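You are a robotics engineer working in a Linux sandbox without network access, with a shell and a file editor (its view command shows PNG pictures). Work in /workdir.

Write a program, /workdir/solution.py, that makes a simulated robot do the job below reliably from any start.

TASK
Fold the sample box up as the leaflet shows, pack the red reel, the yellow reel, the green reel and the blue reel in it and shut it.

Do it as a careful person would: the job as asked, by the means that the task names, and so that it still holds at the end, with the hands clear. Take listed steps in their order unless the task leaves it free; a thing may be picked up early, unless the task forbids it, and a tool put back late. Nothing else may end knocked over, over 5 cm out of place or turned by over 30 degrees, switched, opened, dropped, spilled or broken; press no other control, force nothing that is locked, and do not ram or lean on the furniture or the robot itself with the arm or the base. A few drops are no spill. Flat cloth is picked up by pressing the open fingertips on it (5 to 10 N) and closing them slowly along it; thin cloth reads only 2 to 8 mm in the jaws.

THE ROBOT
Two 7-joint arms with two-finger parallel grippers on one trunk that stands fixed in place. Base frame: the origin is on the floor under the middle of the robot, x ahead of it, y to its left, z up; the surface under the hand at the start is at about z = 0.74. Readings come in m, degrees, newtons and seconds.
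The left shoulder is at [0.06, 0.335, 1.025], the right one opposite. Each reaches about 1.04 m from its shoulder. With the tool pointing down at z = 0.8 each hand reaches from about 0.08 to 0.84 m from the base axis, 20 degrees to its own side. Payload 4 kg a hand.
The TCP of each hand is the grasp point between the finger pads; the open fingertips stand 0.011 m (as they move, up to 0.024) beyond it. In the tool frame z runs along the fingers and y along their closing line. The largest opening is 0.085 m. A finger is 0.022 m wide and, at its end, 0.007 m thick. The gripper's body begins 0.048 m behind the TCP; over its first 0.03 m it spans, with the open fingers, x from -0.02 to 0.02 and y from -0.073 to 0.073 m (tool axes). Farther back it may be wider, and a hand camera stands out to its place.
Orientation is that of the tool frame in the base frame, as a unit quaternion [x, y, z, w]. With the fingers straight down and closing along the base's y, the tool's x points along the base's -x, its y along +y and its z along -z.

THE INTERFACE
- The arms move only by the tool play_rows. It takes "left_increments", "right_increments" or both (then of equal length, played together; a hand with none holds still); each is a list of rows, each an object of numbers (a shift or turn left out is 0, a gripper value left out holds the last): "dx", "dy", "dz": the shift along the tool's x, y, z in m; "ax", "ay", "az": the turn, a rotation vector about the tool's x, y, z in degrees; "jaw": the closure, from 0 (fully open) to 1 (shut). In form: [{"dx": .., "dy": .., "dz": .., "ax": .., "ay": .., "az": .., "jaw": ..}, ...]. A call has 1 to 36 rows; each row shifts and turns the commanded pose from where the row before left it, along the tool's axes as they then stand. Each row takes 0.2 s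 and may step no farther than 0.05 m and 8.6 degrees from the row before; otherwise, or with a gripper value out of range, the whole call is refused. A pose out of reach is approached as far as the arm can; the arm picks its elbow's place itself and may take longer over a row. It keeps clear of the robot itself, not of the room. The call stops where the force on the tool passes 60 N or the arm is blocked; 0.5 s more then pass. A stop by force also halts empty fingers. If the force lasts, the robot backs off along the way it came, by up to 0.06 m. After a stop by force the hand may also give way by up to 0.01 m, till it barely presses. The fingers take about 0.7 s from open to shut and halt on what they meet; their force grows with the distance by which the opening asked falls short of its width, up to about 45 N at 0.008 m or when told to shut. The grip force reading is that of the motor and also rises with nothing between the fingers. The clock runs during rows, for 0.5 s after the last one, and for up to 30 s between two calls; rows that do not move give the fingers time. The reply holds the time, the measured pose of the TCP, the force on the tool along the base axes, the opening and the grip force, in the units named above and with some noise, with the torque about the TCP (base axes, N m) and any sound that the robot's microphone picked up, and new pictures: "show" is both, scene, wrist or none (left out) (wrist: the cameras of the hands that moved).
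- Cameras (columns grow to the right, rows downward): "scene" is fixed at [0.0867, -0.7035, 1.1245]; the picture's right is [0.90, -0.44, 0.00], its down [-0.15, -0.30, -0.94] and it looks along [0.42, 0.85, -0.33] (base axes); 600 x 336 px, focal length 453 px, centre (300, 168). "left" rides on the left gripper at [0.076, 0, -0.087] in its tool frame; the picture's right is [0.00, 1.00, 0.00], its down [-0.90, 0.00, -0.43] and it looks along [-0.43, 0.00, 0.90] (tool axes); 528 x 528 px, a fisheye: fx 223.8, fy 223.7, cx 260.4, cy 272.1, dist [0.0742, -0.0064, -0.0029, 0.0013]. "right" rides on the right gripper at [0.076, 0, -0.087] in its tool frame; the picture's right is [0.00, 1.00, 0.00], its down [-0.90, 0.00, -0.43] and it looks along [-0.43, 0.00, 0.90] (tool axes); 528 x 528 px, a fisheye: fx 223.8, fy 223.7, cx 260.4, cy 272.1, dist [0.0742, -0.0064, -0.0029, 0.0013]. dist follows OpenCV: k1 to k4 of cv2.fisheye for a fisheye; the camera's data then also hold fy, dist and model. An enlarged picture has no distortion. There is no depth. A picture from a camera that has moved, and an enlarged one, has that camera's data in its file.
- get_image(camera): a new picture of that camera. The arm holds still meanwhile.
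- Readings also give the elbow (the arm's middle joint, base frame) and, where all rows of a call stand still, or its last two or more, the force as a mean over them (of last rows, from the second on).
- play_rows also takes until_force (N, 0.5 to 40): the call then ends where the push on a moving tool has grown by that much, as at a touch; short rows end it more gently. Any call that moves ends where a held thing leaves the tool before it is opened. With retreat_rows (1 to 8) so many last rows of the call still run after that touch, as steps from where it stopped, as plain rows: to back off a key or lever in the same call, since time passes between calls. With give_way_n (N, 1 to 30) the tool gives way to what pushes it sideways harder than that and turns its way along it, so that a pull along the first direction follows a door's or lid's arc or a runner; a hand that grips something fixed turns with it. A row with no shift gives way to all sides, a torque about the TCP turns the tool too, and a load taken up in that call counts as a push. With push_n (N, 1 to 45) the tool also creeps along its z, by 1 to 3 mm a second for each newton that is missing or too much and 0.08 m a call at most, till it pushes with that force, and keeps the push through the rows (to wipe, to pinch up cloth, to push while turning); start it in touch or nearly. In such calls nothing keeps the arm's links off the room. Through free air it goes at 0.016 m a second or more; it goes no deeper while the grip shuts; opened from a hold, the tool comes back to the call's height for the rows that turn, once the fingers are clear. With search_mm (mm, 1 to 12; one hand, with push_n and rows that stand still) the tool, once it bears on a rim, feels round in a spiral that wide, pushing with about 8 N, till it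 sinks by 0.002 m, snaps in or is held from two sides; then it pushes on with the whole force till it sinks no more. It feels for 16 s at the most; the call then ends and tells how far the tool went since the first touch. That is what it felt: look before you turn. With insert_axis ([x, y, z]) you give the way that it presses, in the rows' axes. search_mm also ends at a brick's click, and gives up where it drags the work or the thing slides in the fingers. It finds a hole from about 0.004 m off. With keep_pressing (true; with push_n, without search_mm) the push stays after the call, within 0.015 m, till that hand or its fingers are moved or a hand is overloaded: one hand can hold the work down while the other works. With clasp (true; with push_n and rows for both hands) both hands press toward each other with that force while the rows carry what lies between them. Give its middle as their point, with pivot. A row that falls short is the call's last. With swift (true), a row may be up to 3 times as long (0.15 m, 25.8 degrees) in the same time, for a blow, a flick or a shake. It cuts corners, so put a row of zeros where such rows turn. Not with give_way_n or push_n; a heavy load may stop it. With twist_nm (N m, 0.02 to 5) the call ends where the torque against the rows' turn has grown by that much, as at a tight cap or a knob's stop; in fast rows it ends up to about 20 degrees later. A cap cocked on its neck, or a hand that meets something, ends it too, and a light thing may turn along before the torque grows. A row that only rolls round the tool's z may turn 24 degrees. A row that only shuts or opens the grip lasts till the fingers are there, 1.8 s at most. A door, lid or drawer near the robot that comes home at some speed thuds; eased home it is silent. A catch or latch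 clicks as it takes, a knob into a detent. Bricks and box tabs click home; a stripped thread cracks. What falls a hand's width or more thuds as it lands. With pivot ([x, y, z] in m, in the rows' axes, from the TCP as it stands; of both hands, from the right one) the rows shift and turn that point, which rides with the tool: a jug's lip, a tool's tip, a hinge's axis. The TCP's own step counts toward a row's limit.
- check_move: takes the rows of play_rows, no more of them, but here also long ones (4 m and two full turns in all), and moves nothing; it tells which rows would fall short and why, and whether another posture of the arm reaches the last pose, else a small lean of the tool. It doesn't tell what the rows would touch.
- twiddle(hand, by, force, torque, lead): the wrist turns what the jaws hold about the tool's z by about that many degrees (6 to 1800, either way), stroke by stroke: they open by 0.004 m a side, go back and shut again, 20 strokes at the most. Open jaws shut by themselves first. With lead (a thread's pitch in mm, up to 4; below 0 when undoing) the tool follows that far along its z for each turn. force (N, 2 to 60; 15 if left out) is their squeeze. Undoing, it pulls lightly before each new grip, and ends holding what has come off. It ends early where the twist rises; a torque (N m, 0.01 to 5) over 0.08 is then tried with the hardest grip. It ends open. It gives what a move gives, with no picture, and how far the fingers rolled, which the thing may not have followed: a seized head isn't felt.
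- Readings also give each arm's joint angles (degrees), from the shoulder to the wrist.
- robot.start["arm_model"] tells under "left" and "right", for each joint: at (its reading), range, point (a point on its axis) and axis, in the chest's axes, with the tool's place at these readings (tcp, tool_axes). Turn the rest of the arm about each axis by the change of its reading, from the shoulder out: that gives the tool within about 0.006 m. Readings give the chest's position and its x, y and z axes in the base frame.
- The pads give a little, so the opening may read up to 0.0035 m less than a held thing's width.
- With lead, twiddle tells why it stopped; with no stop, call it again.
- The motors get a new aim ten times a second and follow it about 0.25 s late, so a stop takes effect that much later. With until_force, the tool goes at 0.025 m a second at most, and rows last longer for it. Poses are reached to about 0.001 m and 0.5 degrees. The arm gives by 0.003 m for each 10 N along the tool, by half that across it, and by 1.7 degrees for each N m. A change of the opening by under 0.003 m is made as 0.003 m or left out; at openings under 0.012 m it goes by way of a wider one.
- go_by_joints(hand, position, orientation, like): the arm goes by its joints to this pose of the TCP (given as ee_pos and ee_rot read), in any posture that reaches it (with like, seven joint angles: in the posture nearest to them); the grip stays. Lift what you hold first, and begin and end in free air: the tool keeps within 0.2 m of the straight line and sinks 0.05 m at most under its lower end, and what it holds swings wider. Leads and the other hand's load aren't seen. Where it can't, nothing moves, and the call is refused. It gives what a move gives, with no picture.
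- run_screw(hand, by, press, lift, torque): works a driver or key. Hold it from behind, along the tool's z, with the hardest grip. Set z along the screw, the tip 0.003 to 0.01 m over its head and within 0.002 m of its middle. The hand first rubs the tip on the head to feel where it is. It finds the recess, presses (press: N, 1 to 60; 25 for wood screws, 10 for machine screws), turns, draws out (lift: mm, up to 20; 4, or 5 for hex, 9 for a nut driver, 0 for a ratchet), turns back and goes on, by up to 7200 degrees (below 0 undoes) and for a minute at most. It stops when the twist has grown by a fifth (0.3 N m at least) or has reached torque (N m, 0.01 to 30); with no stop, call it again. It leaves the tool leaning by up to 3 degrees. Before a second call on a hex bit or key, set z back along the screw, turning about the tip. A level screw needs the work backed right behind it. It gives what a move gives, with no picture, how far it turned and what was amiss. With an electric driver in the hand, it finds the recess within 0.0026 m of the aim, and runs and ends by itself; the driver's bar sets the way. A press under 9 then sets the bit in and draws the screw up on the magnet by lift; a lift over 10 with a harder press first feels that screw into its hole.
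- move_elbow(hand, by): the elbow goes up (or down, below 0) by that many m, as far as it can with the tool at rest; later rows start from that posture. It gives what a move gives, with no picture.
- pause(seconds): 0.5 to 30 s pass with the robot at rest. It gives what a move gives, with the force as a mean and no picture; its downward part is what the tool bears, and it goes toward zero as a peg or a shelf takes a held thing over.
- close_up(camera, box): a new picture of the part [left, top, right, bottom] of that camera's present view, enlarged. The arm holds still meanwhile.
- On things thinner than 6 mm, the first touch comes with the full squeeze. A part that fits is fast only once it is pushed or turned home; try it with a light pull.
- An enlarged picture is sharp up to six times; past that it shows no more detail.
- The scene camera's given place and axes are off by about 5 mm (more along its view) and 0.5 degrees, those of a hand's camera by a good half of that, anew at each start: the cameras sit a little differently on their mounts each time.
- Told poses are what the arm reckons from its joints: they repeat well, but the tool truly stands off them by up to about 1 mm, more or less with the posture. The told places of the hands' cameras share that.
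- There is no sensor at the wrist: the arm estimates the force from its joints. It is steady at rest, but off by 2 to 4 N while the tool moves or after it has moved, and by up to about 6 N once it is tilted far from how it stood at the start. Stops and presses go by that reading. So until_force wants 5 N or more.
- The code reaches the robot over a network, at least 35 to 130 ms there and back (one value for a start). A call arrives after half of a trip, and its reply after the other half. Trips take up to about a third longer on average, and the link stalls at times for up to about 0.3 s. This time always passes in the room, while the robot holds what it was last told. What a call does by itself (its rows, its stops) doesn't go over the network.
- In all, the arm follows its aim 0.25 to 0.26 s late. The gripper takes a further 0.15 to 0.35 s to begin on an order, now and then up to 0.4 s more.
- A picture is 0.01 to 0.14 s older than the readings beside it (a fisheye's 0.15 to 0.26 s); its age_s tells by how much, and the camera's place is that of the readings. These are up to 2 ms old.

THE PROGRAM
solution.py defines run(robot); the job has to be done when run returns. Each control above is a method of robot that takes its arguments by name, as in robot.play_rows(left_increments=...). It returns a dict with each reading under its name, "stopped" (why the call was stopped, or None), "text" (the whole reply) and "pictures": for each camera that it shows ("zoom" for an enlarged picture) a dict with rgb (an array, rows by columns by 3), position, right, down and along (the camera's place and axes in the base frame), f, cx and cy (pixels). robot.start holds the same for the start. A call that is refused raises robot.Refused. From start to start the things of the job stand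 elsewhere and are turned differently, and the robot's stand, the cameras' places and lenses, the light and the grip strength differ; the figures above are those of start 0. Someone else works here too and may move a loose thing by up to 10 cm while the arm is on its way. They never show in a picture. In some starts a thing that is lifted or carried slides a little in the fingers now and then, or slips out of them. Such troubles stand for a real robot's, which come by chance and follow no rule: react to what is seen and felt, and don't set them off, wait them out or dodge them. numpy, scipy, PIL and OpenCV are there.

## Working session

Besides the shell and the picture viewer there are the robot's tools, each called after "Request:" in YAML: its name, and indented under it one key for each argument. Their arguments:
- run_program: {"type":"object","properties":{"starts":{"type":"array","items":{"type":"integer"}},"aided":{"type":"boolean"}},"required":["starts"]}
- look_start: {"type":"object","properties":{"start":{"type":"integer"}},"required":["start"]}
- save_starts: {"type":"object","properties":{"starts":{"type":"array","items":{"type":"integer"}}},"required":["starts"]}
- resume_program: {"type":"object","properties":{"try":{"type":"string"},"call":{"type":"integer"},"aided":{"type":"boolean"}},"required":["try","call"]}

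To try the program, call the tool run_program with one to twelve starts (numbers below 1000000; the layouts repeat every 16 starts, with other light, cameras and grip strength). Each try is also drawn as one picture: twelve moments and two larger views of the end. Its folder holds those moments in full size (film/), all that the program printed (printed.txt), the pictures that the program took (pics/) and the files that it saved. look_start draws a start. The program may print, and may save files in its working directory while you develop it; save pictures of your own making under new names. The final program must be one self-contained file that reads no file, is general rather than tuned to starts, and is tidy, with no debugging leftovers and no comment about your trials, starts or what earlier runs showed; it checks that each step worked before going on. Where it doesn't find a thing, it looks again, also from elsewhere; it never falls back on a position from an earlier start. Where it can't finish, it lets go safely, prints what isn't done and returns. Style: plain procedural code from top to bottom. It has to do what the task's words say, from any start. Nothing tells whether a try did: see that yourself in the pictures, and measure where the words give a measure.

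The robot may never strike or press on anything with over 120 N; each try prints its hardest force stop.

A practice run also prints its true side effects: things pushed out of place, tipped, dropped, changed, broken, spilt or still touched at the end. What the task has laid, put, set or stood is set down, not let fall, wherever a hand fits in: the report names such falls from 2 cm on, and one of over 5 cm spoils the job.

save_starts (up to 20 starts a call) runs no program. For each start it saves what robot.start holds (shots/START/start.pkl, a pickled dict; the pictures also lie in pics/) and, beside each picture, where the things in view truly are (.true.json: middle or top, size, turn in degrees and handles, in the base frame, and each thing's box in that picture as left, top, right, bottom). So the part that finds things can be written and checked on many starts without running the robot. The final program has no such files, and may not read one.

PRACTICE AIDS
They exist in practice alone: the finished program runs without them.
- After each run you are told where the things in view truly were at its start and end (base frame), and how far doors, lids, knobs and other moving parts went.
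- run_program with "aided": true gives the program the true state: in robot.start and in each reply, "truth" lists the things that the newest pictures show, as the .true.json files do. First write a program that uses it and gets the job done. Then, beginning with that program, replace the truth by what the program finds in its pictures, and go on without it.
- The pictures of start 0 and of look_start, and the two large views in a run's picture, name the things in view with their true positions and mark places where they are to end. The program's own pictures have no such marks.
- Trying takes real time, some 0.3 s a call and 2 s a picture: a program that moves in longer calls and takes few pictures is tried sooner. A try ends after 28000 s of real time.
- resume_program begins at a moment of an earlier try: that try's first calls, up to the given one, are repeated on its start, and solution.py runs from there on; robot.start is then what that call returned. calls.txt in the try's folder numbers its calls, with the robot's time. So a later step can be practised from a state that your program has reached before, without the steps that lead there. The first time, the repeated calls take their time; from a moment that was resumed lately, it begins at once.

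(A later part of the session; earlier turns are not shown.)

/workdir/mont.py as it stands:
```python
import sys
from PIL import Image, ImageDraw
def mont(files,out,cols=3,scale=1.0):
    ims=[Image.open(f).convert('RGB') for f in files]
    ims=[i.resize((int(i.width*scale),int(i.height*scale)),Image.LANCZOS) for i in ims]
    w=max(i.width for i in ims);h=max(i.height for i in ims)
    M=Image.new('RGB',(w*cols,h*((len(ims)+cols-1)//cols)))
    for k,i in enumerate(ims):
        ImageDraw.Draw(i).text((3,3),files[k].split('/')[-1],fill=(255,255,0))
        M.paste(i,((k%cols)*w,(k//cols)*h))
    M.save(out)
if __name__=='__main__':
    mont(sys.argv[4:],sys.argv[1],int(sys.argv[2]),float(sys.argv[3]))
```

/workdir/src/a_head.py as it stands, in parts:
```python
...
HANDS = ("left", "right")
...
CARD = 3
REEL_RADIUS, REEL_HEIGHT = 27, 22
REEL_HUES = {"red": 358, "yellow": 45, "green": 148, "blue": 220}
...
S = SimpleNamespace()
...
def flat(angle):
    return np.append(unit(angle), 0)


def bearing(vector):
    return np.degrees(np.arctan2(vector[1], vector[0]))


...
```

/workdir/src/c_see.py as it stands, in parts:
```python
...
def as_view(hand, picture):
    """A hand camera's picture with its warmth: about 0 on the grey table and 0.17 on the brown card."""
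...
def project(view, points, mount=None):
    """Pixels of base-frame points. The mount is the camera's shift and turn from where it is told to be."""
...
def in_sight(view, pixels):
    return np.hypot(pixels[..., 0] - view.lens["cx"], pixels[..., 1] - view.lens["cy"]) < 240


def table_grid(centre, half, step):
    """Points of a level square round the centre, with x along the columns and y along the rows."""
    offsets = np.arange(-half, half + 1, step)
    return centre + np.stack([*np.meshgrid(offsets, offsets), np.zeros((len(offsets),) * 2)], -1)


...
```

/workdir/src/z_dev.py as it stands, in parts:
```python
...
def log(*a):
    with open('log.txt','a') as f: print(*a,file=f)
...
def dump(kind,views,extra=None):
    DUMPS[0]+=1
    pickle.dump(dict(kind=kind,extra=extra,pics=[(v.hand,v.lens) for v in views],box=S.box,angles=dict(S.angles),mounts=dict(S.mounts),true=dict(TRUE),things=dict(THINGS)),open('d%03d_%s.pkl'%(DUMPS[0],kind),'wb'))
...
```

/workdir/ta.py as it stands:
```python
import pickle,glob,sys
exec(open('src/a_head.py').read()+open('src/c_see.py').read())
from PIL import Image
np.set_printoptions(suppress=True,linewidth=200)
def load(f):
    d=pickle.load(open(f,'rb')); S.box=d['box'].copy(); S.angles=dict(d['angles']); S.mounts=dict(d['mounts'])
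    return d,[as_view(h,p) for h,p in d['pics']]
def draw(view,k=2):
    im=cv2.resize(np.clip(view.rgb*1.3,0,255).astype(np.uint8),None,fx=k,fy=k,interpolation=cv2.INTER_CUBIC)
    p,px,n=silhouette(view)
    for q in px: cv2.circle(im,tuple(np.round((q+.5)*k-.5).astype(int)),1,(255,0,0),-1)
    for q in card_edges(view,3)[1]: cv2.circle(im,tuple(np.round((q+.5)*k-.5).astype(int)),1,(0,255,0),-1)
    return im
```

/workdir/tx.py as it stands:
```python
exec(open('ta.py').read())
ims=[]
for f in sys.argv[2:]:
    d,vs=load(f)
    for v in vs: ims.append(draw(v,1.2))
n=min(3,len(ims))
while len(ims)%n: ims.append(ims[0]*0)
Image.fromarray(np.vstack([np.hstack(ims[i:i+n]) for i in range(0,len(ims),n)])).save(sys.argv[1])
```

Request:
resume_program:
  try: "059_start12"
  call: 12
  aided: true

```text
start 12: the program ran to its end; ended at 66 s after 31 calls; force stops 0; side effects: sample box is still touched; sample box right side is still touched; picture: runs/060_start12/film.png
truly, at the start (base frame, m): sample box middle [0.612, 0.008, 0.741], turned -9.0 degrees; red reel middle [0.818, 0.15, 0.751], turned 110.0 degrees; sample box inside top [0.612, 0.009, 0.743], turned -9.0 degrees; yellow reel middle [0.853, 0.01, 0.751], turned 96.0 degrees; green reel middle [0.812, -0.179, 0.751], turned 160.0 degrees; blue reel middle [0.806, -0.075, 0.751], turned -112.0 degrees; alcohol bottle middle [0.575, -0.295, 0.783], turned -90.0 degrees; sample box inner wall middle [0.586, -0.16, 0.741], turned to 0.0 degrees (shut 90.0, open 0.0); sample box wall top middle [0.59, -0.134, 0.741], turned to -0.0 degrees (shut 90.0, open 0.0); grease pot middle [0.51, -0.329, 0.763], turned -90.0 degrees; sample box left front ear middle [0.485, -0.091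, 0.741], turned to -0.0 degrees (shut 90.0, open 0.0); sample box front wall middle [0.594, -0.107, 0.741], turned to -0.0 degrees (shut 90.0, open 0.0); needle case middle [0.575, -0.365, 0.775], turned -90.0 degrees; sample box left back ear middle [0.521, 0.139, 0.741], turned to 0.0 degrees (shut 90.0, open 0.0); sample box left lid wing middle [0.548, 0.25, 0.741], turned to 0.0 degrees (shut 90.0, open 0.0); nozzle tube middle [0.51, -0.401, 0.77], turned -90.0 degrees
truly, at the end (base frame, m): sample box middle [0.542, 0.019, 0.741], turned -10.0 degrees; red reel middle [0.818, 0.15, 0.751], turned 110.0 degrees; sample box inside top [0.543, 0.021, 0.743], turned -10.0 degrees; yellow reel middle [0.853, 0.01, 0.751], turned 96.0 degrees; green reel middle [0.812, -0.179, 0.751], turned 160.0 degrees; blue reel middle [0.806, -0.075, 0.751], turned -112.0 degrees; sample box right side middle [0.651, -0.001, 0.743], turned to 3.6 degrees (shut 90.0, open 0.0); sample box left side middle [0.433, 0.039, 0.741], turned to 0.1 degrees (shut 90.0, open 0.0); sample box right front ear middle [0.63, -0.116, 0.743], turned to 0.0 degrees (shut 90.0, open 0.0); sample box front wall middle [0.521, -0.095, 0.741], turned to 0.0 degrees (shut 90.0, open 0.0); sample box left front ear middle [0.412, -0.076, 0.742], turned to 0.0 degrees (shut 90.0, open 0.0); sample box wall top middle [0.516, -0.121, 0.742], turned to -0.0 degrees (shut 90.0, open 0.0); sample box inner wall middle [0.511, -0.148, 0.742], turned to -0.0 degrees (shut 90.0, open 0.0); sample box right back ear middle [0.672, 0.113, 0.743], turned to 0.0 degrees (shut 90.0, open 0.0); sample box back wall middle [0.563, 0.133, 0.741], turned to 0.1 degrees (shut 90.0, open 0.0); sample box left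 back ear middle [0.455, 0.153, 0.742], turned to 0.1 degrees (shut 90.0, open 0.0)
truly, parts that move: sample box inner wall turns from 90 (shut) to 0 (open) degrees: 0 at the start, 0 to 0 on the way, -0 at the end; sample box wall top turns from 90 (shut) to 0 (open) degrees: -0 at the start, -0 to -0 on the way, -0 at the end; sample box left front ear turns from 90 (shut) to 0 (open) degrees: -0 at the start, -0 to -0 on the way, 0 at the end; sample box front wall turns from 90 (shut) to 0 (open) degrees: -0 at the start, -0 to -0 on the way, 0 at the end; sample box left back ear turns from 90 (shut) to 0 (open) degrees: 0 at the start, 0 to 0.1 on the way, 0.1 at the end; sample box left lid wing turns from 90 (shut) to 0 (open) degrees: 0 at the start, 0 to 0 on the way, 0 at the end; sample box lid turns from 90 (shut) to 0 (open) degrees: 0 at the start, 0 to 0 on the way, 0 at the end; sample box right lid wing turns from 90 (shut) to 0 (open) degrees: 0 at the start, 0 to 0 on the way, -0 at the end
```

```bash
cd /workdir && ./lg; ls runs/060_start12/pics | tail -14; python mont.py pics/a.png 3 1.0 $(ls runs/060_start12/pics/*.png | tail -6)
```

```text
== fold_sides t=26
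look fit 389/398 0.51 err(0.7 0.2 0.0)   box(612 8 741 -9)
pulled L(82.2 74.9 64.7) F(-1 1 -2) j6=42 sw=21 box(543 20 742 -10)
look fit 330/368 0.49 err(1.0 -0.8 -0.3)  
press L(-44.9 -35.0 4.2) F(-4 4 41) j6=38 sw=23
694.2614139267035 [18.0, 66.8, -31.1, 31.3, 28.5, 85.9, -42.5]
z R(149.5 -35.0 70.4) F(1 0 -0) j6=81 sw=30
z R(148.9 -35.0 8.9) F(1 1 0) j6=74 sw=31
z R(149.7 -34.9 3.3) F(1 1 0) j6=74 sw=31
z R(149.8 -35.4 -0.5) F(1 0 -0) j6=74 sw=31
b0 R(144.7 -35.4 -0.5) F(1 0 -0) j6=73 sw=31
    L(-44.9 -35.0 4.2) F(-4 4 41) j6=38 sw=23
b3 R(144.0 -35.1 -0.8) F(3 -0 -0) j6=72 sw=30
    L(-44.9 -35.0 4.2) F(-4 4 41) j6=38 sw=23
b6 R(143.9 -35.2 0.0) F(8 0 -0) j6=71 sw=30
    L(-44.9 -35.0 4.2) F(-4 4 41) j6=38 sw=23
b9 R(144.0 -35.3 0.6) F(12 2 -0) j6=70 sw=30 FS=2
    L(-44.9 -35.0 4.2) F(-4 4 41) j6=38 sw=23
b12 R(144.0 -35.7 1.6) F(16 2 -1) j6=70 sw=30
    L(-45.0 -35.0 4.2) F(-5 4 41) j6=38 sw=23
b16 R(142.8 -37.0 2.2) F(19 2 0) j6=69 sw=29 FS=4
    L(-45.9 -35.5 4.1) F(-5 5 43) j6=38 sw=23
029_right.json
029_right.png
041_scene.json
041_scene.png
042_right.json
042_right.png
043_left.json
043_left.png
051_scene.json
051_scene.png
052_right.json
052_right.png
053_left.json
053_left.png
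```

View /workdir/pics/a.png

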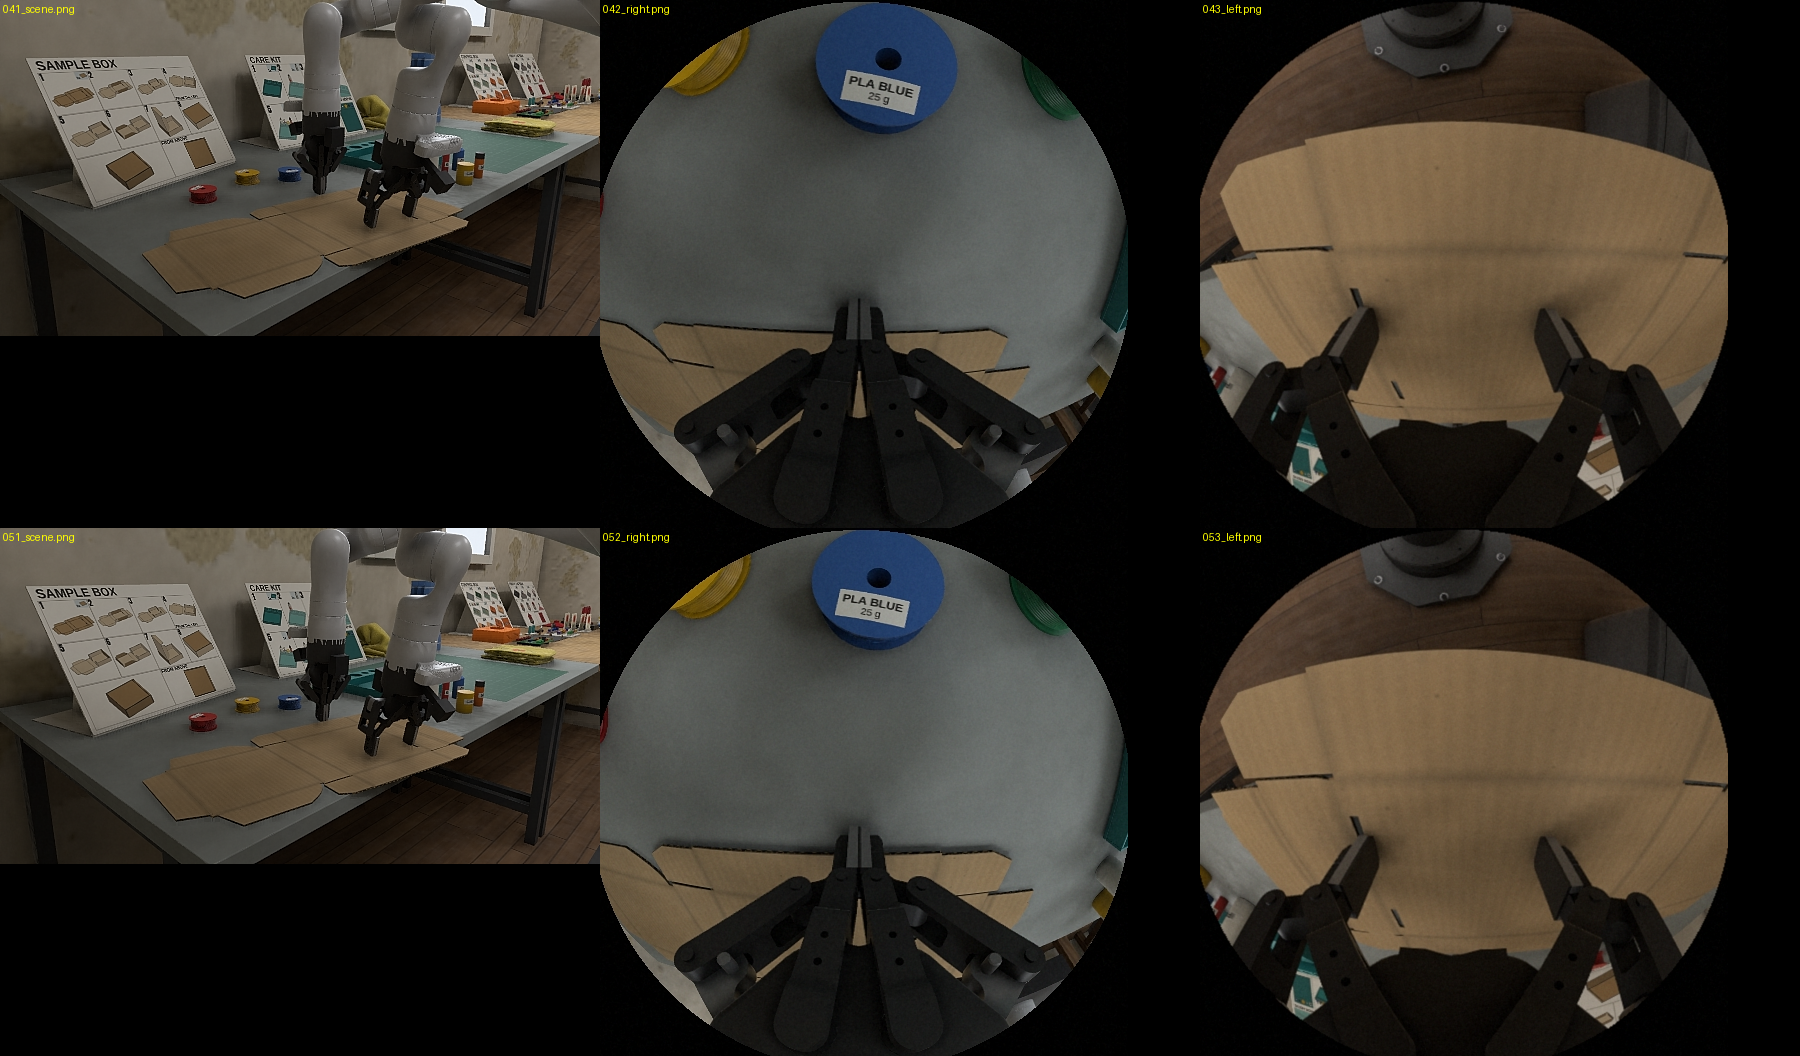

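```bash
cd /workdir && ls runs/059_start13/*.pkl | sed 's/.*\///' | tr '\n' ' '; python tx.py pics/a.png runs/059_start1/d029_look.pkl runs/059_start1/d031_reels.pkl runs/059_start13/d023_packed.pkl runs/059_start13/d024_reel.pkl; cat tr.py
```

```text
d001_survey.pkl d002_look.pkl d003_look.pkl d004_inspect.pkl d005_look.pkl d006_look.pkl d007_look.pkl d008_look.pkl d009_inspect.pkl d010_look.pkl d011_inspect.pkl d012_look.pkl d013_look.pkl d014_look.pkl d015_inspect.pkl d016_look.pkl d017_inspect.pkl d018_look.pkl d019_inspect.pkl d020_reels.pkl d021_reel.pkl d022_look.pkl d023_packed.pkl d024_reel.pkl d025_inspect.pkl d026_reels.pkl d027_reel.pkl d028_look.pkl d029_packed.pkl d030_reel.pkl d031_look.pkl d032_packed.pkl d033_reel.pkl d034_look.pkl d035_packed.pkl d036_inspect.pkl d037_look.pkl d038_inspect.pkl state_fold_back_wall.pkl state_fold_ears.pkl state_fold_front_wall.pkl state_fold_lid_parts.pkl state_fold_sides.pkl state_pack_reels.pkl state_shut_lid.pkl state_survey.pkl exec(open('/workdir/ta.py').read()); VERBOSE=len(sys.argv)>2
for f in sorted(glob.glob(sys.argv[1])):
    d,views=load(f)
    r=find_reels(views)
    print(f[5:],d['extra'],' '.join('%s(%.1f %.1f)'%(c[0],*(p[:2]-1000*np.array(d['things'][c+' reel']['centre'][:2]))) for c,p in r.items()))
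```

View /workdir/pics/a.png

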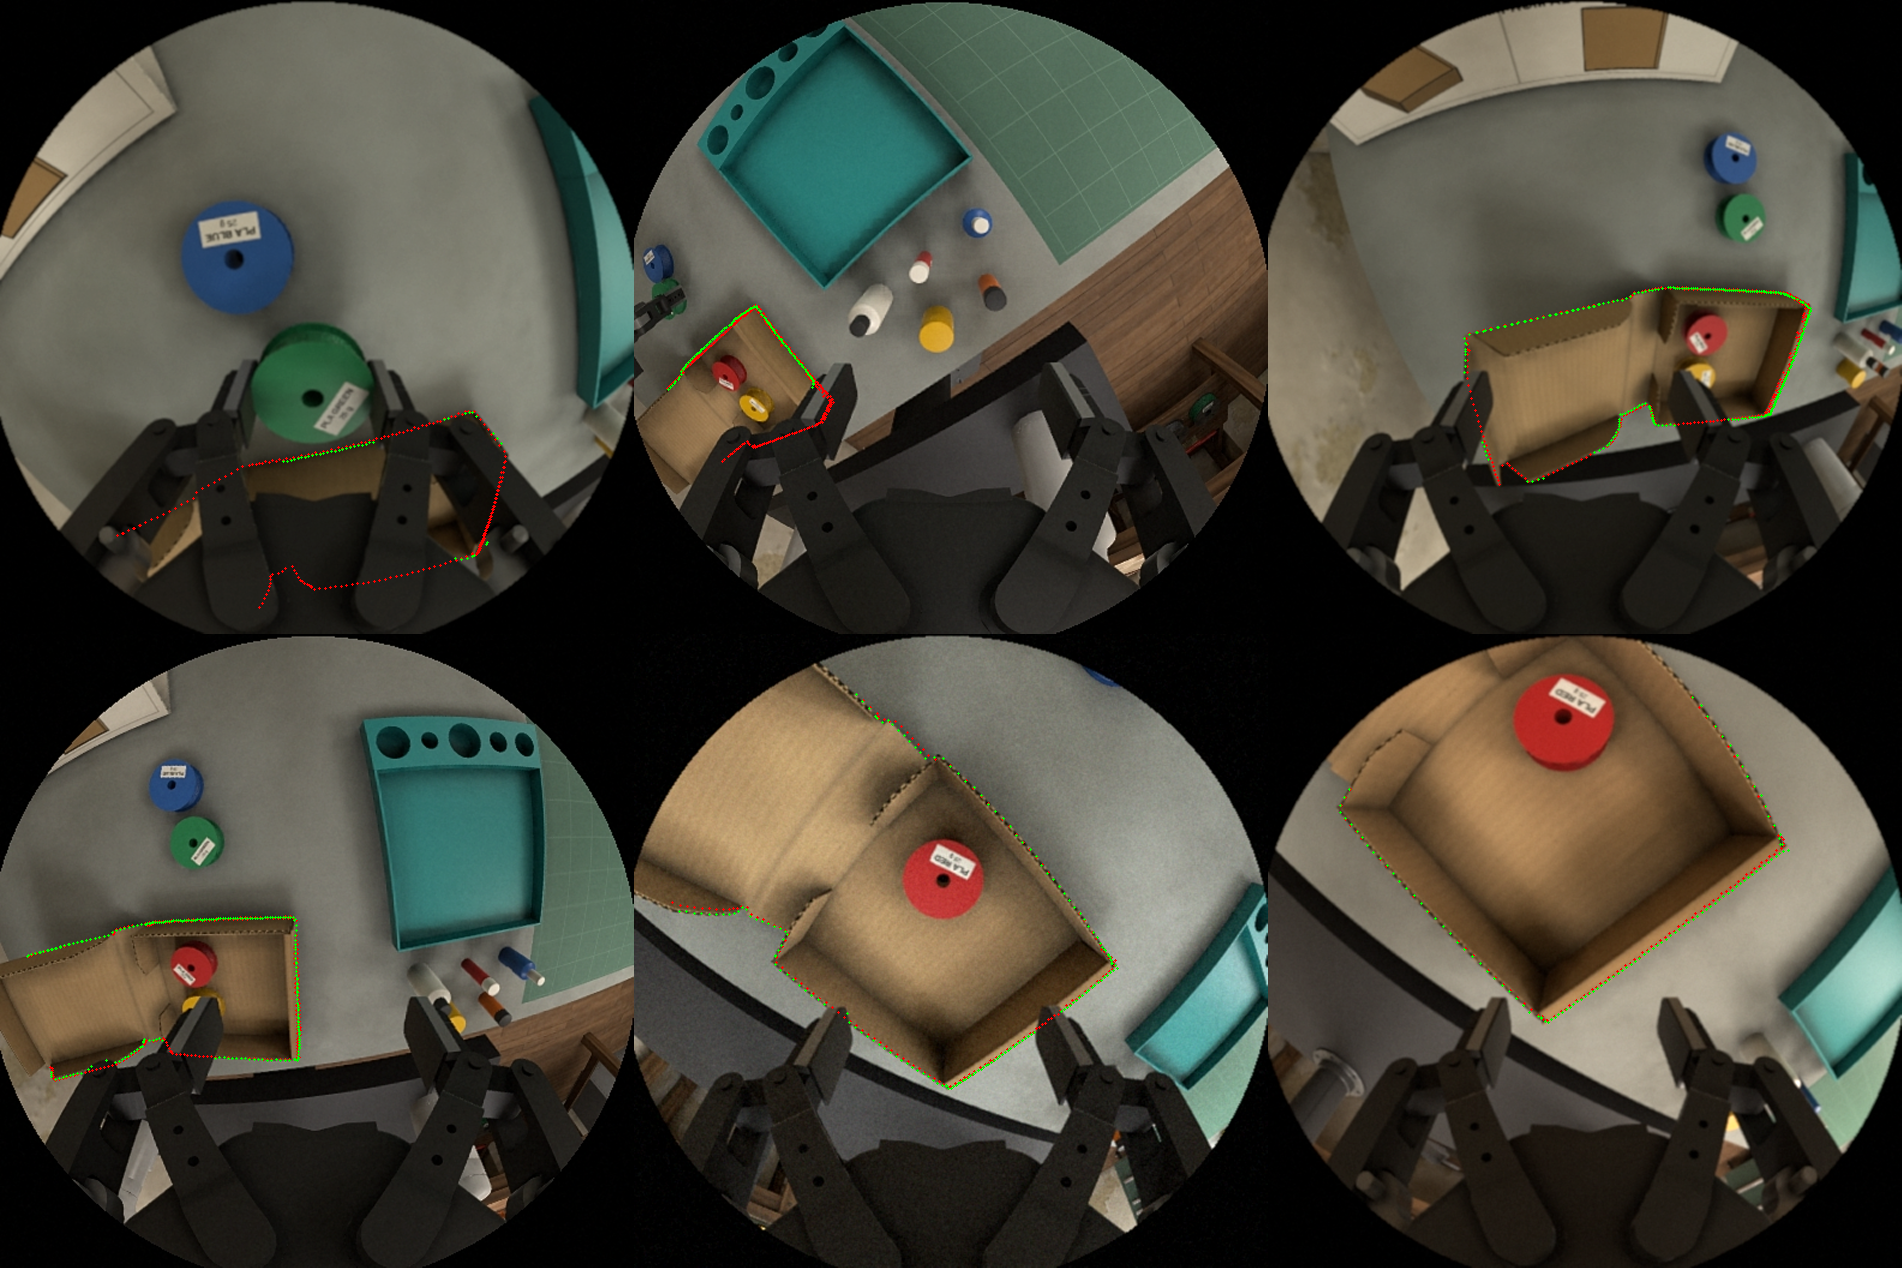

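```bash
cd /workdir && ls shots | tr '\n' ' '; ls shots/0; nproc; cat > tr2.py <<'E'
exec(open('/workdir/ta.py').read())
import json
def cands(view):
    step=1.5; out=[]
    below = np.append(view.position[:2], S.box[2] + REEL_HEIGHT + CARD / 2)
    grid = table_grid(below, 480, step)
    pixels = project(view, grid).astype(np.float32)
    top = cv2.remap(view.rgb / 255, pixels[..., 0], pixels[..., 1], cv2.INTER_LINEAR)
    hues, saturation, value = cv2.split(cv2.cvtColor(top, cv2.COLOR_RGB2HSV))
    bright=np.percentile(view.light[view.light>15],75)/255
    for colour, hue in REEL_HUES.items():
        mask = (np.abs((hues - hue + 180) % 360 - 180) < 16) & (value > 0.1) & in_sight(view, pixels)
        mask &= saturation > (0.62 if colour == "yellow" else 0.42)
        mask = cv2.morphologyEx(mask.astype(np.uint8), cv2.MORPH_OPEN, np.ones((3, 3), np.uint8))
        for contour in cv2.findContours(mask, cv2.RETR_EXTERNAL, cv2.CHAIN_APPROX_NONE)[0]:
            if len(contour) < 65: continue
            blob = cv2.fillConvexPoly(np.zeros_like(mask), cv2.convexHull(contour), 1) > 0
            middle = grid[blob].mean(axis=0)
            slant = np.linalg.norm(middle - below) / (view.position[2] - below[2])
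            size = blob.sum() * step ** 2 / (np.pi * REEL_RADIUS ** 2 + 1.8 * REEL_RADIUS * REEL_HEIGHT * slant)
            label = np.mean((saturation[blob] < 0.3) & (value[blob] > np.median(value[blob]) * 0.9))
            score = np.exp(-(np.log(size) / 0.3) ** 2) + min(label * 10, 0.5) - 0.3 * slant
            middle += flat(bearing(middle - below)) * slant * 9
            near = np.linalg.norm(grid - middle, axis=2) < 12
            sm=cv2.GaussianBlur(value, (0, 0), 1.2)
            hole = np.argmin(cv2.GaussianBlur(value, (0, 0), 2)[near]); c=grid[near][hole]
            r=np.linalg.norm(grid-c,axis=2); ring=(r>8)&(r<23)
            v=np.median(value[blob&(mask>0)])
            out.append((colour,c,score,size,label,slant,sm[near][hole]/v,mask[ring].mean(),v/bright,np.median(hues[blob&(mask>0)]),np.median(saturation[blob&(mask>0)])))
    return out
rows=[]
for f in sorted(glob.glob('runs/05[5-9]*/d*_*.pkl')):
    if not any(k in f for k in('reel','packed','survey')): continue
    d,views=load(f)
    for v in views:
        for c in cands(v):
            t=d['things'].get(c[0]+' reel'); e=np.linalg.norm(c[1][:2]-1000*np.array(t['centre'][:2])) if t else 999
            rows.append((c[0],e,*c[2:],f[5:]))
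pickle.dump(rows,open('pics/rows.pkl','wb'))
for col in REEL_HUES:
    for ok in (True,False):
        a=np.array([r[2:-1] for r in rows if r[0]==col and (r[1]<6)==ok and r[2]>0.2])
        if len(a): print(col,ok,len(a),'score size label slant hole ring val hue sat'); print(np.round(np.percentile(a,[0,5,50,95,100],axis=0),2))
E
time python tr2.py
```

```text
0 1 10 11 12 13 14 15 2 3 4 5 6 7 8 9 pics
start.pkl
2
red True 38 score size label slant hole ring val hue sat
[[0.76 0.77 0.03 0.09 0.16 0.66 0.85 0.72 0.65]
 [0.91 0.91 0.05 0.15 0.2  0.73 0.94 0.96 0.68]
 [1.29 0.97 0.1  0.65 0.35 0.76 1.37 2.05 0.77]
 [1.44 1.01 0.12 1.38 0.64 0.77 1.55 3.23 0.8 ]
 [1.46 1.02 0.13 1.9  0.94 0.77 1.56 4.34 0.8 ]]
red False 1 score size label slant hole ring val hue sat
[[0.25 0.22 0.07 0.84 0.93 0.29 0.81 4.18 0.75]
 [0.25 0.22 0.07 0.84 0.93 0.29 0.81 4.18 0.75]
 [0.25 0.22 0.07 0.84 0.93 0.29 0.81 4.18 0.75]
 [0.25 0.22 0.07 0.84 0.93 0.29 0.81 4.18 0.75]
 [0.25 0.22 0.07 0.84 0.93 0.29 0.81 4.18 0.75]]
yellow True 32 score size label slant hole ring val hue sat
[[ 0.26  0.72  0.02  0.13  0.14  0.33  1.2  39.12  0.71]
 [ 0.42  0.74  0.05  0.14  0.19  0.66  1.26 41.    0.8 ]
 [ 1.25  0.95  0.08  0.56  0.29  0.73  1.59 43.47  0.89]
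 [ 1.43  1.08  0.1   1.28  0.57  0.75  1.83 45.18  0.95]
 [ 1.45  1.12  0.1   1.45  0.59  0.75  1.88 45.61  0.95]]
yellow False 12 score size label slant hole ring val hue sat
[[ 0.28  0.66  0.    0.4   0.27  0.21  0.43 30.47  0.64]
 [ 0.29  0.66  0.    0.65  0.27  0.27  0.44 31.53  0.64]
 [ 0.38  0.84  0.01  1.23  0.99  0.43  0.67 35.69  0.73]
 [ 0.6   1.16  0.11  2.04  1.22  0.79  1.12 41.51  0.83]
 [ 0.61  1.21  0.12  2.06  1.38  0.87  1.14 41.95  0.84]]
green True 33 score size label slant hole ring val hue sat
[[  0.34   0.62   0.09   0.14   0.11   0.61   0.76 135.77   0.49]
 [  0.56   0.7    0.1    0.16   0.14   0.65   0.83 137.13   0.51]
 [  1.04   0.84   0.15   0.55   0.25   0.71   0.96 140.65   0.58]
 [  1.28   0.91   0.17   1.09   0.42   0.74   1.1  145.49   0.61]
 [  1.29   0.92   0.18   1.37   0.5    0.75   1.12 146.12   0.62]]
green False 1 score size label slant hole ring val hue sat
[[  0.23   0.26   0.06   0.9    0.98   0.29   0.76 138.17   0.52]
 [  0.23   0.26   0.06   0.9    0.98   0.29   0.76 138.17   0.52]
 [  0.23   0.26   0.06   0.9    0.98   0.29   0.76 138.17   0.52]
 [  0.23   0.26   0.06   0.9    0.98   0.29   0.76 138.17   0.52]
 [  0.23   0.26   0.06   0.9    0.98   0.29   0.76 138.17   0.52]]
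blue True 34 score size label slant hole ring val hue sat
[[  0.23   0.39   0.05   0.15   0.12   0.39   0.83 215.62   0.48]
 [  0.35   0.68   0.08   0.15   0.14   0.63   0.91 215.74   0.52]
 [  0.94   0.84   0.14   0.54   0.28   0.72   1.14 216.41   0.6 ]
 [  1.32   0.91   0.17   1.33   0.52   0.75   1.24 219.54   0.66]
 [  1.34   0.94   0.22   1.63   0.54   0.76   1.42 219.65   0.67]]
real	0m11.666s
user	0m10.539s
sys	0m1.244s
```

Request:
save_starts:
  starts: [16,17,18,19,20,21,22,23,24,25,26,27,28,29,30,31,32,33,34,35]

```text
shots/16: start.pkl, pics/000_scene.true.json, pics/000_right.true.json, pics/000_left.true.json
shots/17: start.pkl, pics/000_scene.true.json, pics/000_right.true.json, pics/000_left.true.json
shots/18: start.pkl, pics/000_scene.true.json, pics/000_right.true.json, pics/000_left.true.json
shots/19: start.pkl, pics/000_scene.true.json, pics/000_right.true.json, pics/000_left.true.json
shots/20: start.pkl, pics/000_scene.true.json, pics/000_right.true.json, pics/000_left.true.json
shots/21: start.pkl, pics/000_scene.true.json, pics/000_right.true.json, pics/000_left.true.json
shots/22: start.pkl, pics/000_scene.true.json, pics/000_right.true.json, pics/000_left.true.json
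shots/23: start.pkl, pics/000_scene.true.json, pics/000_right.true.json, pics/000_left.true.json
shots/24: start.pkl, pics/000_scene.true.json, pics/000_right.true.json, pics/000_left.true.json
shots/25: start.pkl, pics/000_scene.true.json, pics/000_right.true.json, pics/000_left.true.json
shots/26: start.pkl, pics/000_scene.true.json, pics/000_right.true.json, pics/000_left.true.json
shots/27: start.pkl, pics/000_scene.true.json, pics/000_right.true.json, pics/000_left.true.json
shots/28: start.pkl, pics/000_scene.true.json, pics/000_right.true.json, pics/000_left.true.json
shots/29: start.pkl, pics/000_scene.true.json, pics/000_right.true.json, pics/000_left.true.json
shots/30: start.pkl, pics/000_scene.true.json, pics/000_right.true.json, pics/000_left.true.json
shots/31: start.pkl, pics/000_scene.true.json, pics/000_right.true.json, pics/000_left.true.json
shots/32: start.pkl, pics/000_scene.true.json, pics/000_right.true.json, pics/000_left.true.json
shots/33: start.pkl, pics/000_scene.true.json, pics/000_right.true.json, pics/000_left.true.json
shots/34: start.pkl, pics/000_scene.true.json, pics/000_right.true.json, pics/000_left.true.json
shots/35: start.pkl, pics/000_scene.true.json, pics/000_right.true.json, pics/000_left.true.json
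```

Request:
save_starts:
  starts: [36,37,38,39,40,41,42,43,44,45,46,47,48,49,50,51,52,53,54,55]

```text
shots/36: start.pkl, pics/000_scene.true.json, pics/000_right.true.json, pics/000_left.true.json
shots/37: start.pkl, pics/000_scene.true.json, pics/000_right.true.json, pics/000_left.true.json
shots/38: start.pkl, pics/000_scene.true.json, pics/000_right.true.json, pics/000_left.true.json
shots/39: start.pkl, pics/000_scene.true.json, pics/000_right.true.json, pics/000_left.true.json
shots/40: start.pkl, pics/000_scene.true.json, pics/000_right.true.json, pics/000_left.true.json
shots/41: start.pkl, pics/000_scene.true.json, pics/000_right.true.json, pics/000_left.true.json
shots/42: start.pkl, pics/000_scene.true.json, pics/000_right.true.json, pics/000_left.true.json
shots/43: start.pkl, pics/000_scene.true.json, pics/000_right.true.json, pics/000_left.true.json
shots/44: start.pkl, pics/000_scene.true.json, pics/000_right.true.json, pics/000_left.true.json
shots/45: start.pkl, pics/000_scene.true.json, pics/000_right.true.json, pics/000_left.true.json
shots/46: start.pkl, pics/000_scene.true.json, pics/000_right.true.json, pics/000_left.true.json
shots/47: start.pkl, pics/000_scene.true.json, pics/000_right.true.json, pics/000_left.true.json
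shots/48: start.pkl, pics/000_scene.true.json, pics/000_right.true.json, pics/000_left.true.json
shots/49: start.pkl, pics/000_scene.true.json, pics/000_right.true.json, pics/000_left.true.json
shots/50: start.pkl, pics/000_scene.true.json, pics/000_right.true.json, pics/000_left.true.json
shots/51: start.pkl, pics/000_scene.true.json, pics/000_right.true.json, pics/000_left.true.json
shots/52: start.pkl, pics/000_scene.true.json, pics/000_right.true.json, pics/000_left.true.json
shots/53: start.pkl, pics/000_scene.true.json, pics/000_right.true.json, pics/000_left.true.json
shots/54: start.pkl, pics/000_scene.true.json, pics/000_right.true.json, pics/000_left.true.json
shots/55: start.pkl, pics/000_scene.true.json, pics/000_right.true.json, pics/000_left.true.json
```

```bash
cd /workdir && cat tv3.py; ls shots/pics | head; ls shots/20; head -c 700 shots/pics/20*left.true.json
```

```text
exec(open('/workdir/ta.py').read())
tiles=[]
for f in sys.argv[1:]:
    d,views=load(f); row=[]
    for c in REEL_HUES:
        t=1000*np.array(d['things'][c+' reel']['centre']); t[2]+=11
        v=min(views,key=lambda v:np.linalg.norm(project(v,t)-[260,230]))
        g=table_grid(t,45,0.45); px=project(v,g).astype(np.float32)
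        im=np.clip(cv2.remap(v.rgb,px[...,0],px[...,1],cv2.INTER_CUBIC)*1.5,0,255).astype(np.uint8).copy()
        cv2.circle(im,(100,100),60,(255,255,255),1); row.append(im[:200,:200])
    tiles.append(np.hstack(row))
Image.fromarray(np.vstack([np.hstack(tiles[i:i+2]) for i in range(0,len(tiles),2)])).save('pics/m.png')
pics
start.pklls: cannot access 'shots/pics': No such file or directory
head: cannot open 'shots/pics/20*left.true.json' for reading: No such file or directory
```

```bash
cd /workdir && head -c 500 shots/20/pics/000_left.true.json; cat > tr3.py <<'E'
exec(open('/workdir/tr2.py').read().split('rows=[]')[0])
rows=[]; S.box=np.array([450,0,740,0.]); S.mounts={h:np.zeros(6) for h in HANDS}; info=[]
for n in range(56):
    st=pickle.load(open('shots/%d/start.pkl'%n,'rb')); T={}
    for cam in ('scene','left','right'):
        j=json.load(open('shots/%d/pics/000_%s.true.json'%(n,cam)))
        for t in (j if isinstance(j,list) else j['things']): T[t['name']]=t
    for h in HANDS:
        v=as_view(h,st['pictures'][h])
        for c in cands(v):
            t=T.get(c[0]+' reel'); e=np.linalg.norm(c[1][:2]-1000*np.array(t['centre'][:2])) if t else 999
            if t: rows.append((c[0],e,*c[2:],n,h))
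    b=T['sample box']; print(n,np.round(np.array(b['centre'])*1000),b['yaw'],[tuple(np.round(np.array(T[c+' reel']['centre'][:2])*1000).astype(int)) if c+' reel' in T else None for c in ('red',)],np.round(st['chest position'],3),st['left_ee_pos'],st['pictures']['left']['f']) if n%16 in(0,12) else None
for col in REEL_HUES:
    for ok in (True,False):
        a=np.array([r[2:-2] for r in rows if r[0]==col and (r[1]<8)==ok and r[2]>0.2])
        if len(a): print(col,ok,len(a),'score size label slant hole ring val hue sat'); print(np.round(np.percentile(a,[0,5,50,95,100],axis=0),2))
E
time python tr3.py
```

```text
{"time_s": 0.0, "things": [{"name": "sample box", "centre": [0.389, -0.105, 0.741], "size": [0.173, 0.183, 0.003], "yaw": 13.0, "tilt": 0, "foot_top_z": [0.74, 0.743], "box": [41, 86, 169, 222]}, {"name": "red reel", "centre": [0.565, 0.143, 0.751], "size": [0.054, 0.054, 0.022], "yaw": -115.0, "tilt": 0, "foot_top_z": [0.74, 0.762], "box": [217, 229, 248, 261]}, {"name": "sample box inside", "top": [0.389, -0.104, 0.743], "size": [0.146, 0.146], "yaw": 13.0}, {"name": "yellow reel", "centre": [0 [367. -54. 741.] 9.0 [(np.int64(508), np.int64(183))] [-0.     0.     1.025] [0.5232, 0.1461, 0.9841] 223.8
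12 [612.   8. 741.] -9.0 [(np.int64(818), np.int64(150))] [ 0.    -0.     1.025] [0.5119, 0.1825, 1.0316] 223.8
16 [367. -54. 741.] 9.0 [(np.int64(508), np.int64(183))] [ 0.    -0.     1.025] [0.4171, 0.1938, 1.0708] 223.8
28 [612.   8. 741.] -9.0 [(np.int64(818), np.int64(150))] [ 0.    -0.     1.025] [0.4397, 0.1354, 1.0534] 223.8
32 [367. -54. 741.] 9.0 [(np.int64(508), np.int64(183))] [ 0.    -0.     1.025] [0.5044, 0.2032, 1.0506] 223.8
44 [612.   8. 741.] -9.0 [(np.int64(818), np.int64(150))] [0.    0.    1.025] [0.4936, 0.2265, 1.0126] 223.8
48 [367. -54. 741.] 9.0 [(np.int64(508), np.int64(183))] [-0.     0.     1.025] [0.4444, 0.1179, 1.068] 223.8
red True 100 score size label slant hole ring val hue sat
[[  0.33   0.77   0.03   0.2    0.36   0.63   0.85   0.68   0.63]
 [  0.85   0.86   0.04   0.37   0.41   0.71   0.93   0.93   0.69]
 [  1.19   0.97   0.09   0.8    0.62   0.74   1.11   1.97   0.74]
 [  1.38   1.05   0.13   1.47   0.85   0.77   1.22 358.05   0.78]
 [  1.43   1.07   0.13   1.57   0.93   0.8    1.28 359.26   0.81]]
red False 11 score size label slant hole ring val hue sat
[[0.23 0.18 0.05 0.86 0.67 0.24 0.65 1.3  0.67]
 [0.24 0.19 0.05 0.88 0.69 0.24 0.65 1.33 0.68]
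 [1.05 0.96 0.07 1.22 0.78 0.74 1.07 2.21 0.71]
 [1.15 1.04 0.09 1.53 0.94 0.75 1.12 3.16 0.76]
 [1.15 1.04 0.09 1.62 0.95 0.76 1.12 3.2  0.77]]
yellow True 86 score size label slant hole ring val hue sat
[[ 0.36  0.79  0.    0.41  0.28  0.64  1.28 39.75  0.74]
 [ 0.64  0.81  0.03  0.48  0.36  0.66  1.32 40.7   0.82]
 [ 1.13  0.9   0.07  0.83  0.56  0.7   1.46 42.78  0.87]
 [ 1.3   0.98  0.1   1.26  0.74  0.73  1.6  45.67  0.91]
 [ 1.38  1.01  0.12  1.32  0.83  0.74  1.71 48.74  0.93]]
yellow False 10 score size label slant hole ring val hue sat
[[ 0.25  0.45  0.    0.35  0.24  0.21  0.28 30.24  0.67]
 [ 0.33  0.6   0.03  0.47  0.32  0.34  0.67 34.86  0.69]
 [ 0.83  0.83  0.07  0.92  0.54  0.68  1.39 42.94  0.83]
 [ 1.24  0.99  0.1   1.36  0.83  0.7   1.6  46.36  0.89]
 [ 1.25  1.02  0.11  1.4   0.9   0.71  1.68 46.49  0.9 ]]
green True 87 score size label slant hole ring val hue sat
[[  0.2    0.53   0.05   0.12   0.22   0.38   0.72 136.49   0.53]
 [  0.39   0.67   0.07   0.55   0.3    0.57   0.84 137.44   0.54]
 [  0.87   0.81   0.14   0.78   0.48   0.67   0.9  143.33   0.58]
 [  1.2    0.91   0.19   1.15   0.63   0.69   0.97 148.     0.62]
 [  1.28   0.97   0.24   1.4    0.68   0.71   1.03 153.75   0.64]]
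green False 9 score size label slant hole ring val hue sat
[[  0.2    0.21   0.05   0.69   0.31   0.17   0.71 140.23   0.48]
 [  0.21   0.27   0.07   0.74   0.32   0.19   0.73 140.3    0.49]
 [  0.5    0.75   0.11   0.91   0.5    0.62   0.89 145.19   0.55]
 [  0.94   0.83   0.16   1.48   0.87   0.7    0.94 148.62   0.58]
 [  1.05   0.85   0.16   1.61   0.95   0.7    0.96 148.92   0.59]]
blue True 96 score size label slant hole ring val hue sat
[[  0.22   0.65   0.04   0.35   0.35   0.43   0.86 214.93   0.47]
 [  0.36   0.7    0.07   0.46   0.4    0.62   0.96 215.86   0.5 ]
 [  1.01   0.86   0.12   0.85   0.51   0.68   1.1  217.41   0.62]
 [  1.32   0.98   0.18   1.29   0.81   0.73   1.2  219.83   0.68]
 [  1.4    1.1    0.22   1.64   0.9    0.77   1.33 221.98   0.73]]
blue False 33 score size label slant hole ring val hue sat
[[  0.21   0.26   0.04   0.6    0.37   0.32   0.54 214.19   0.49]
 [  0.21   0.27   0.05   0.64   0.42   0.34   0.56 214.78   0.52]
 [  0.29   0.36   0.1    0.78   0.84   0.42   0.64 217.44   0.58]
 [  0.91   0.85   0.16   1.19   0.9    0.68   1.16 219.28   0.63]
 [  1.17   0.93   0.17   1.56   0.92   0.73   1.19 219.47   0.67]]
real	0m21.602s
user	0m18.850s
sys	0m3.130s
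```

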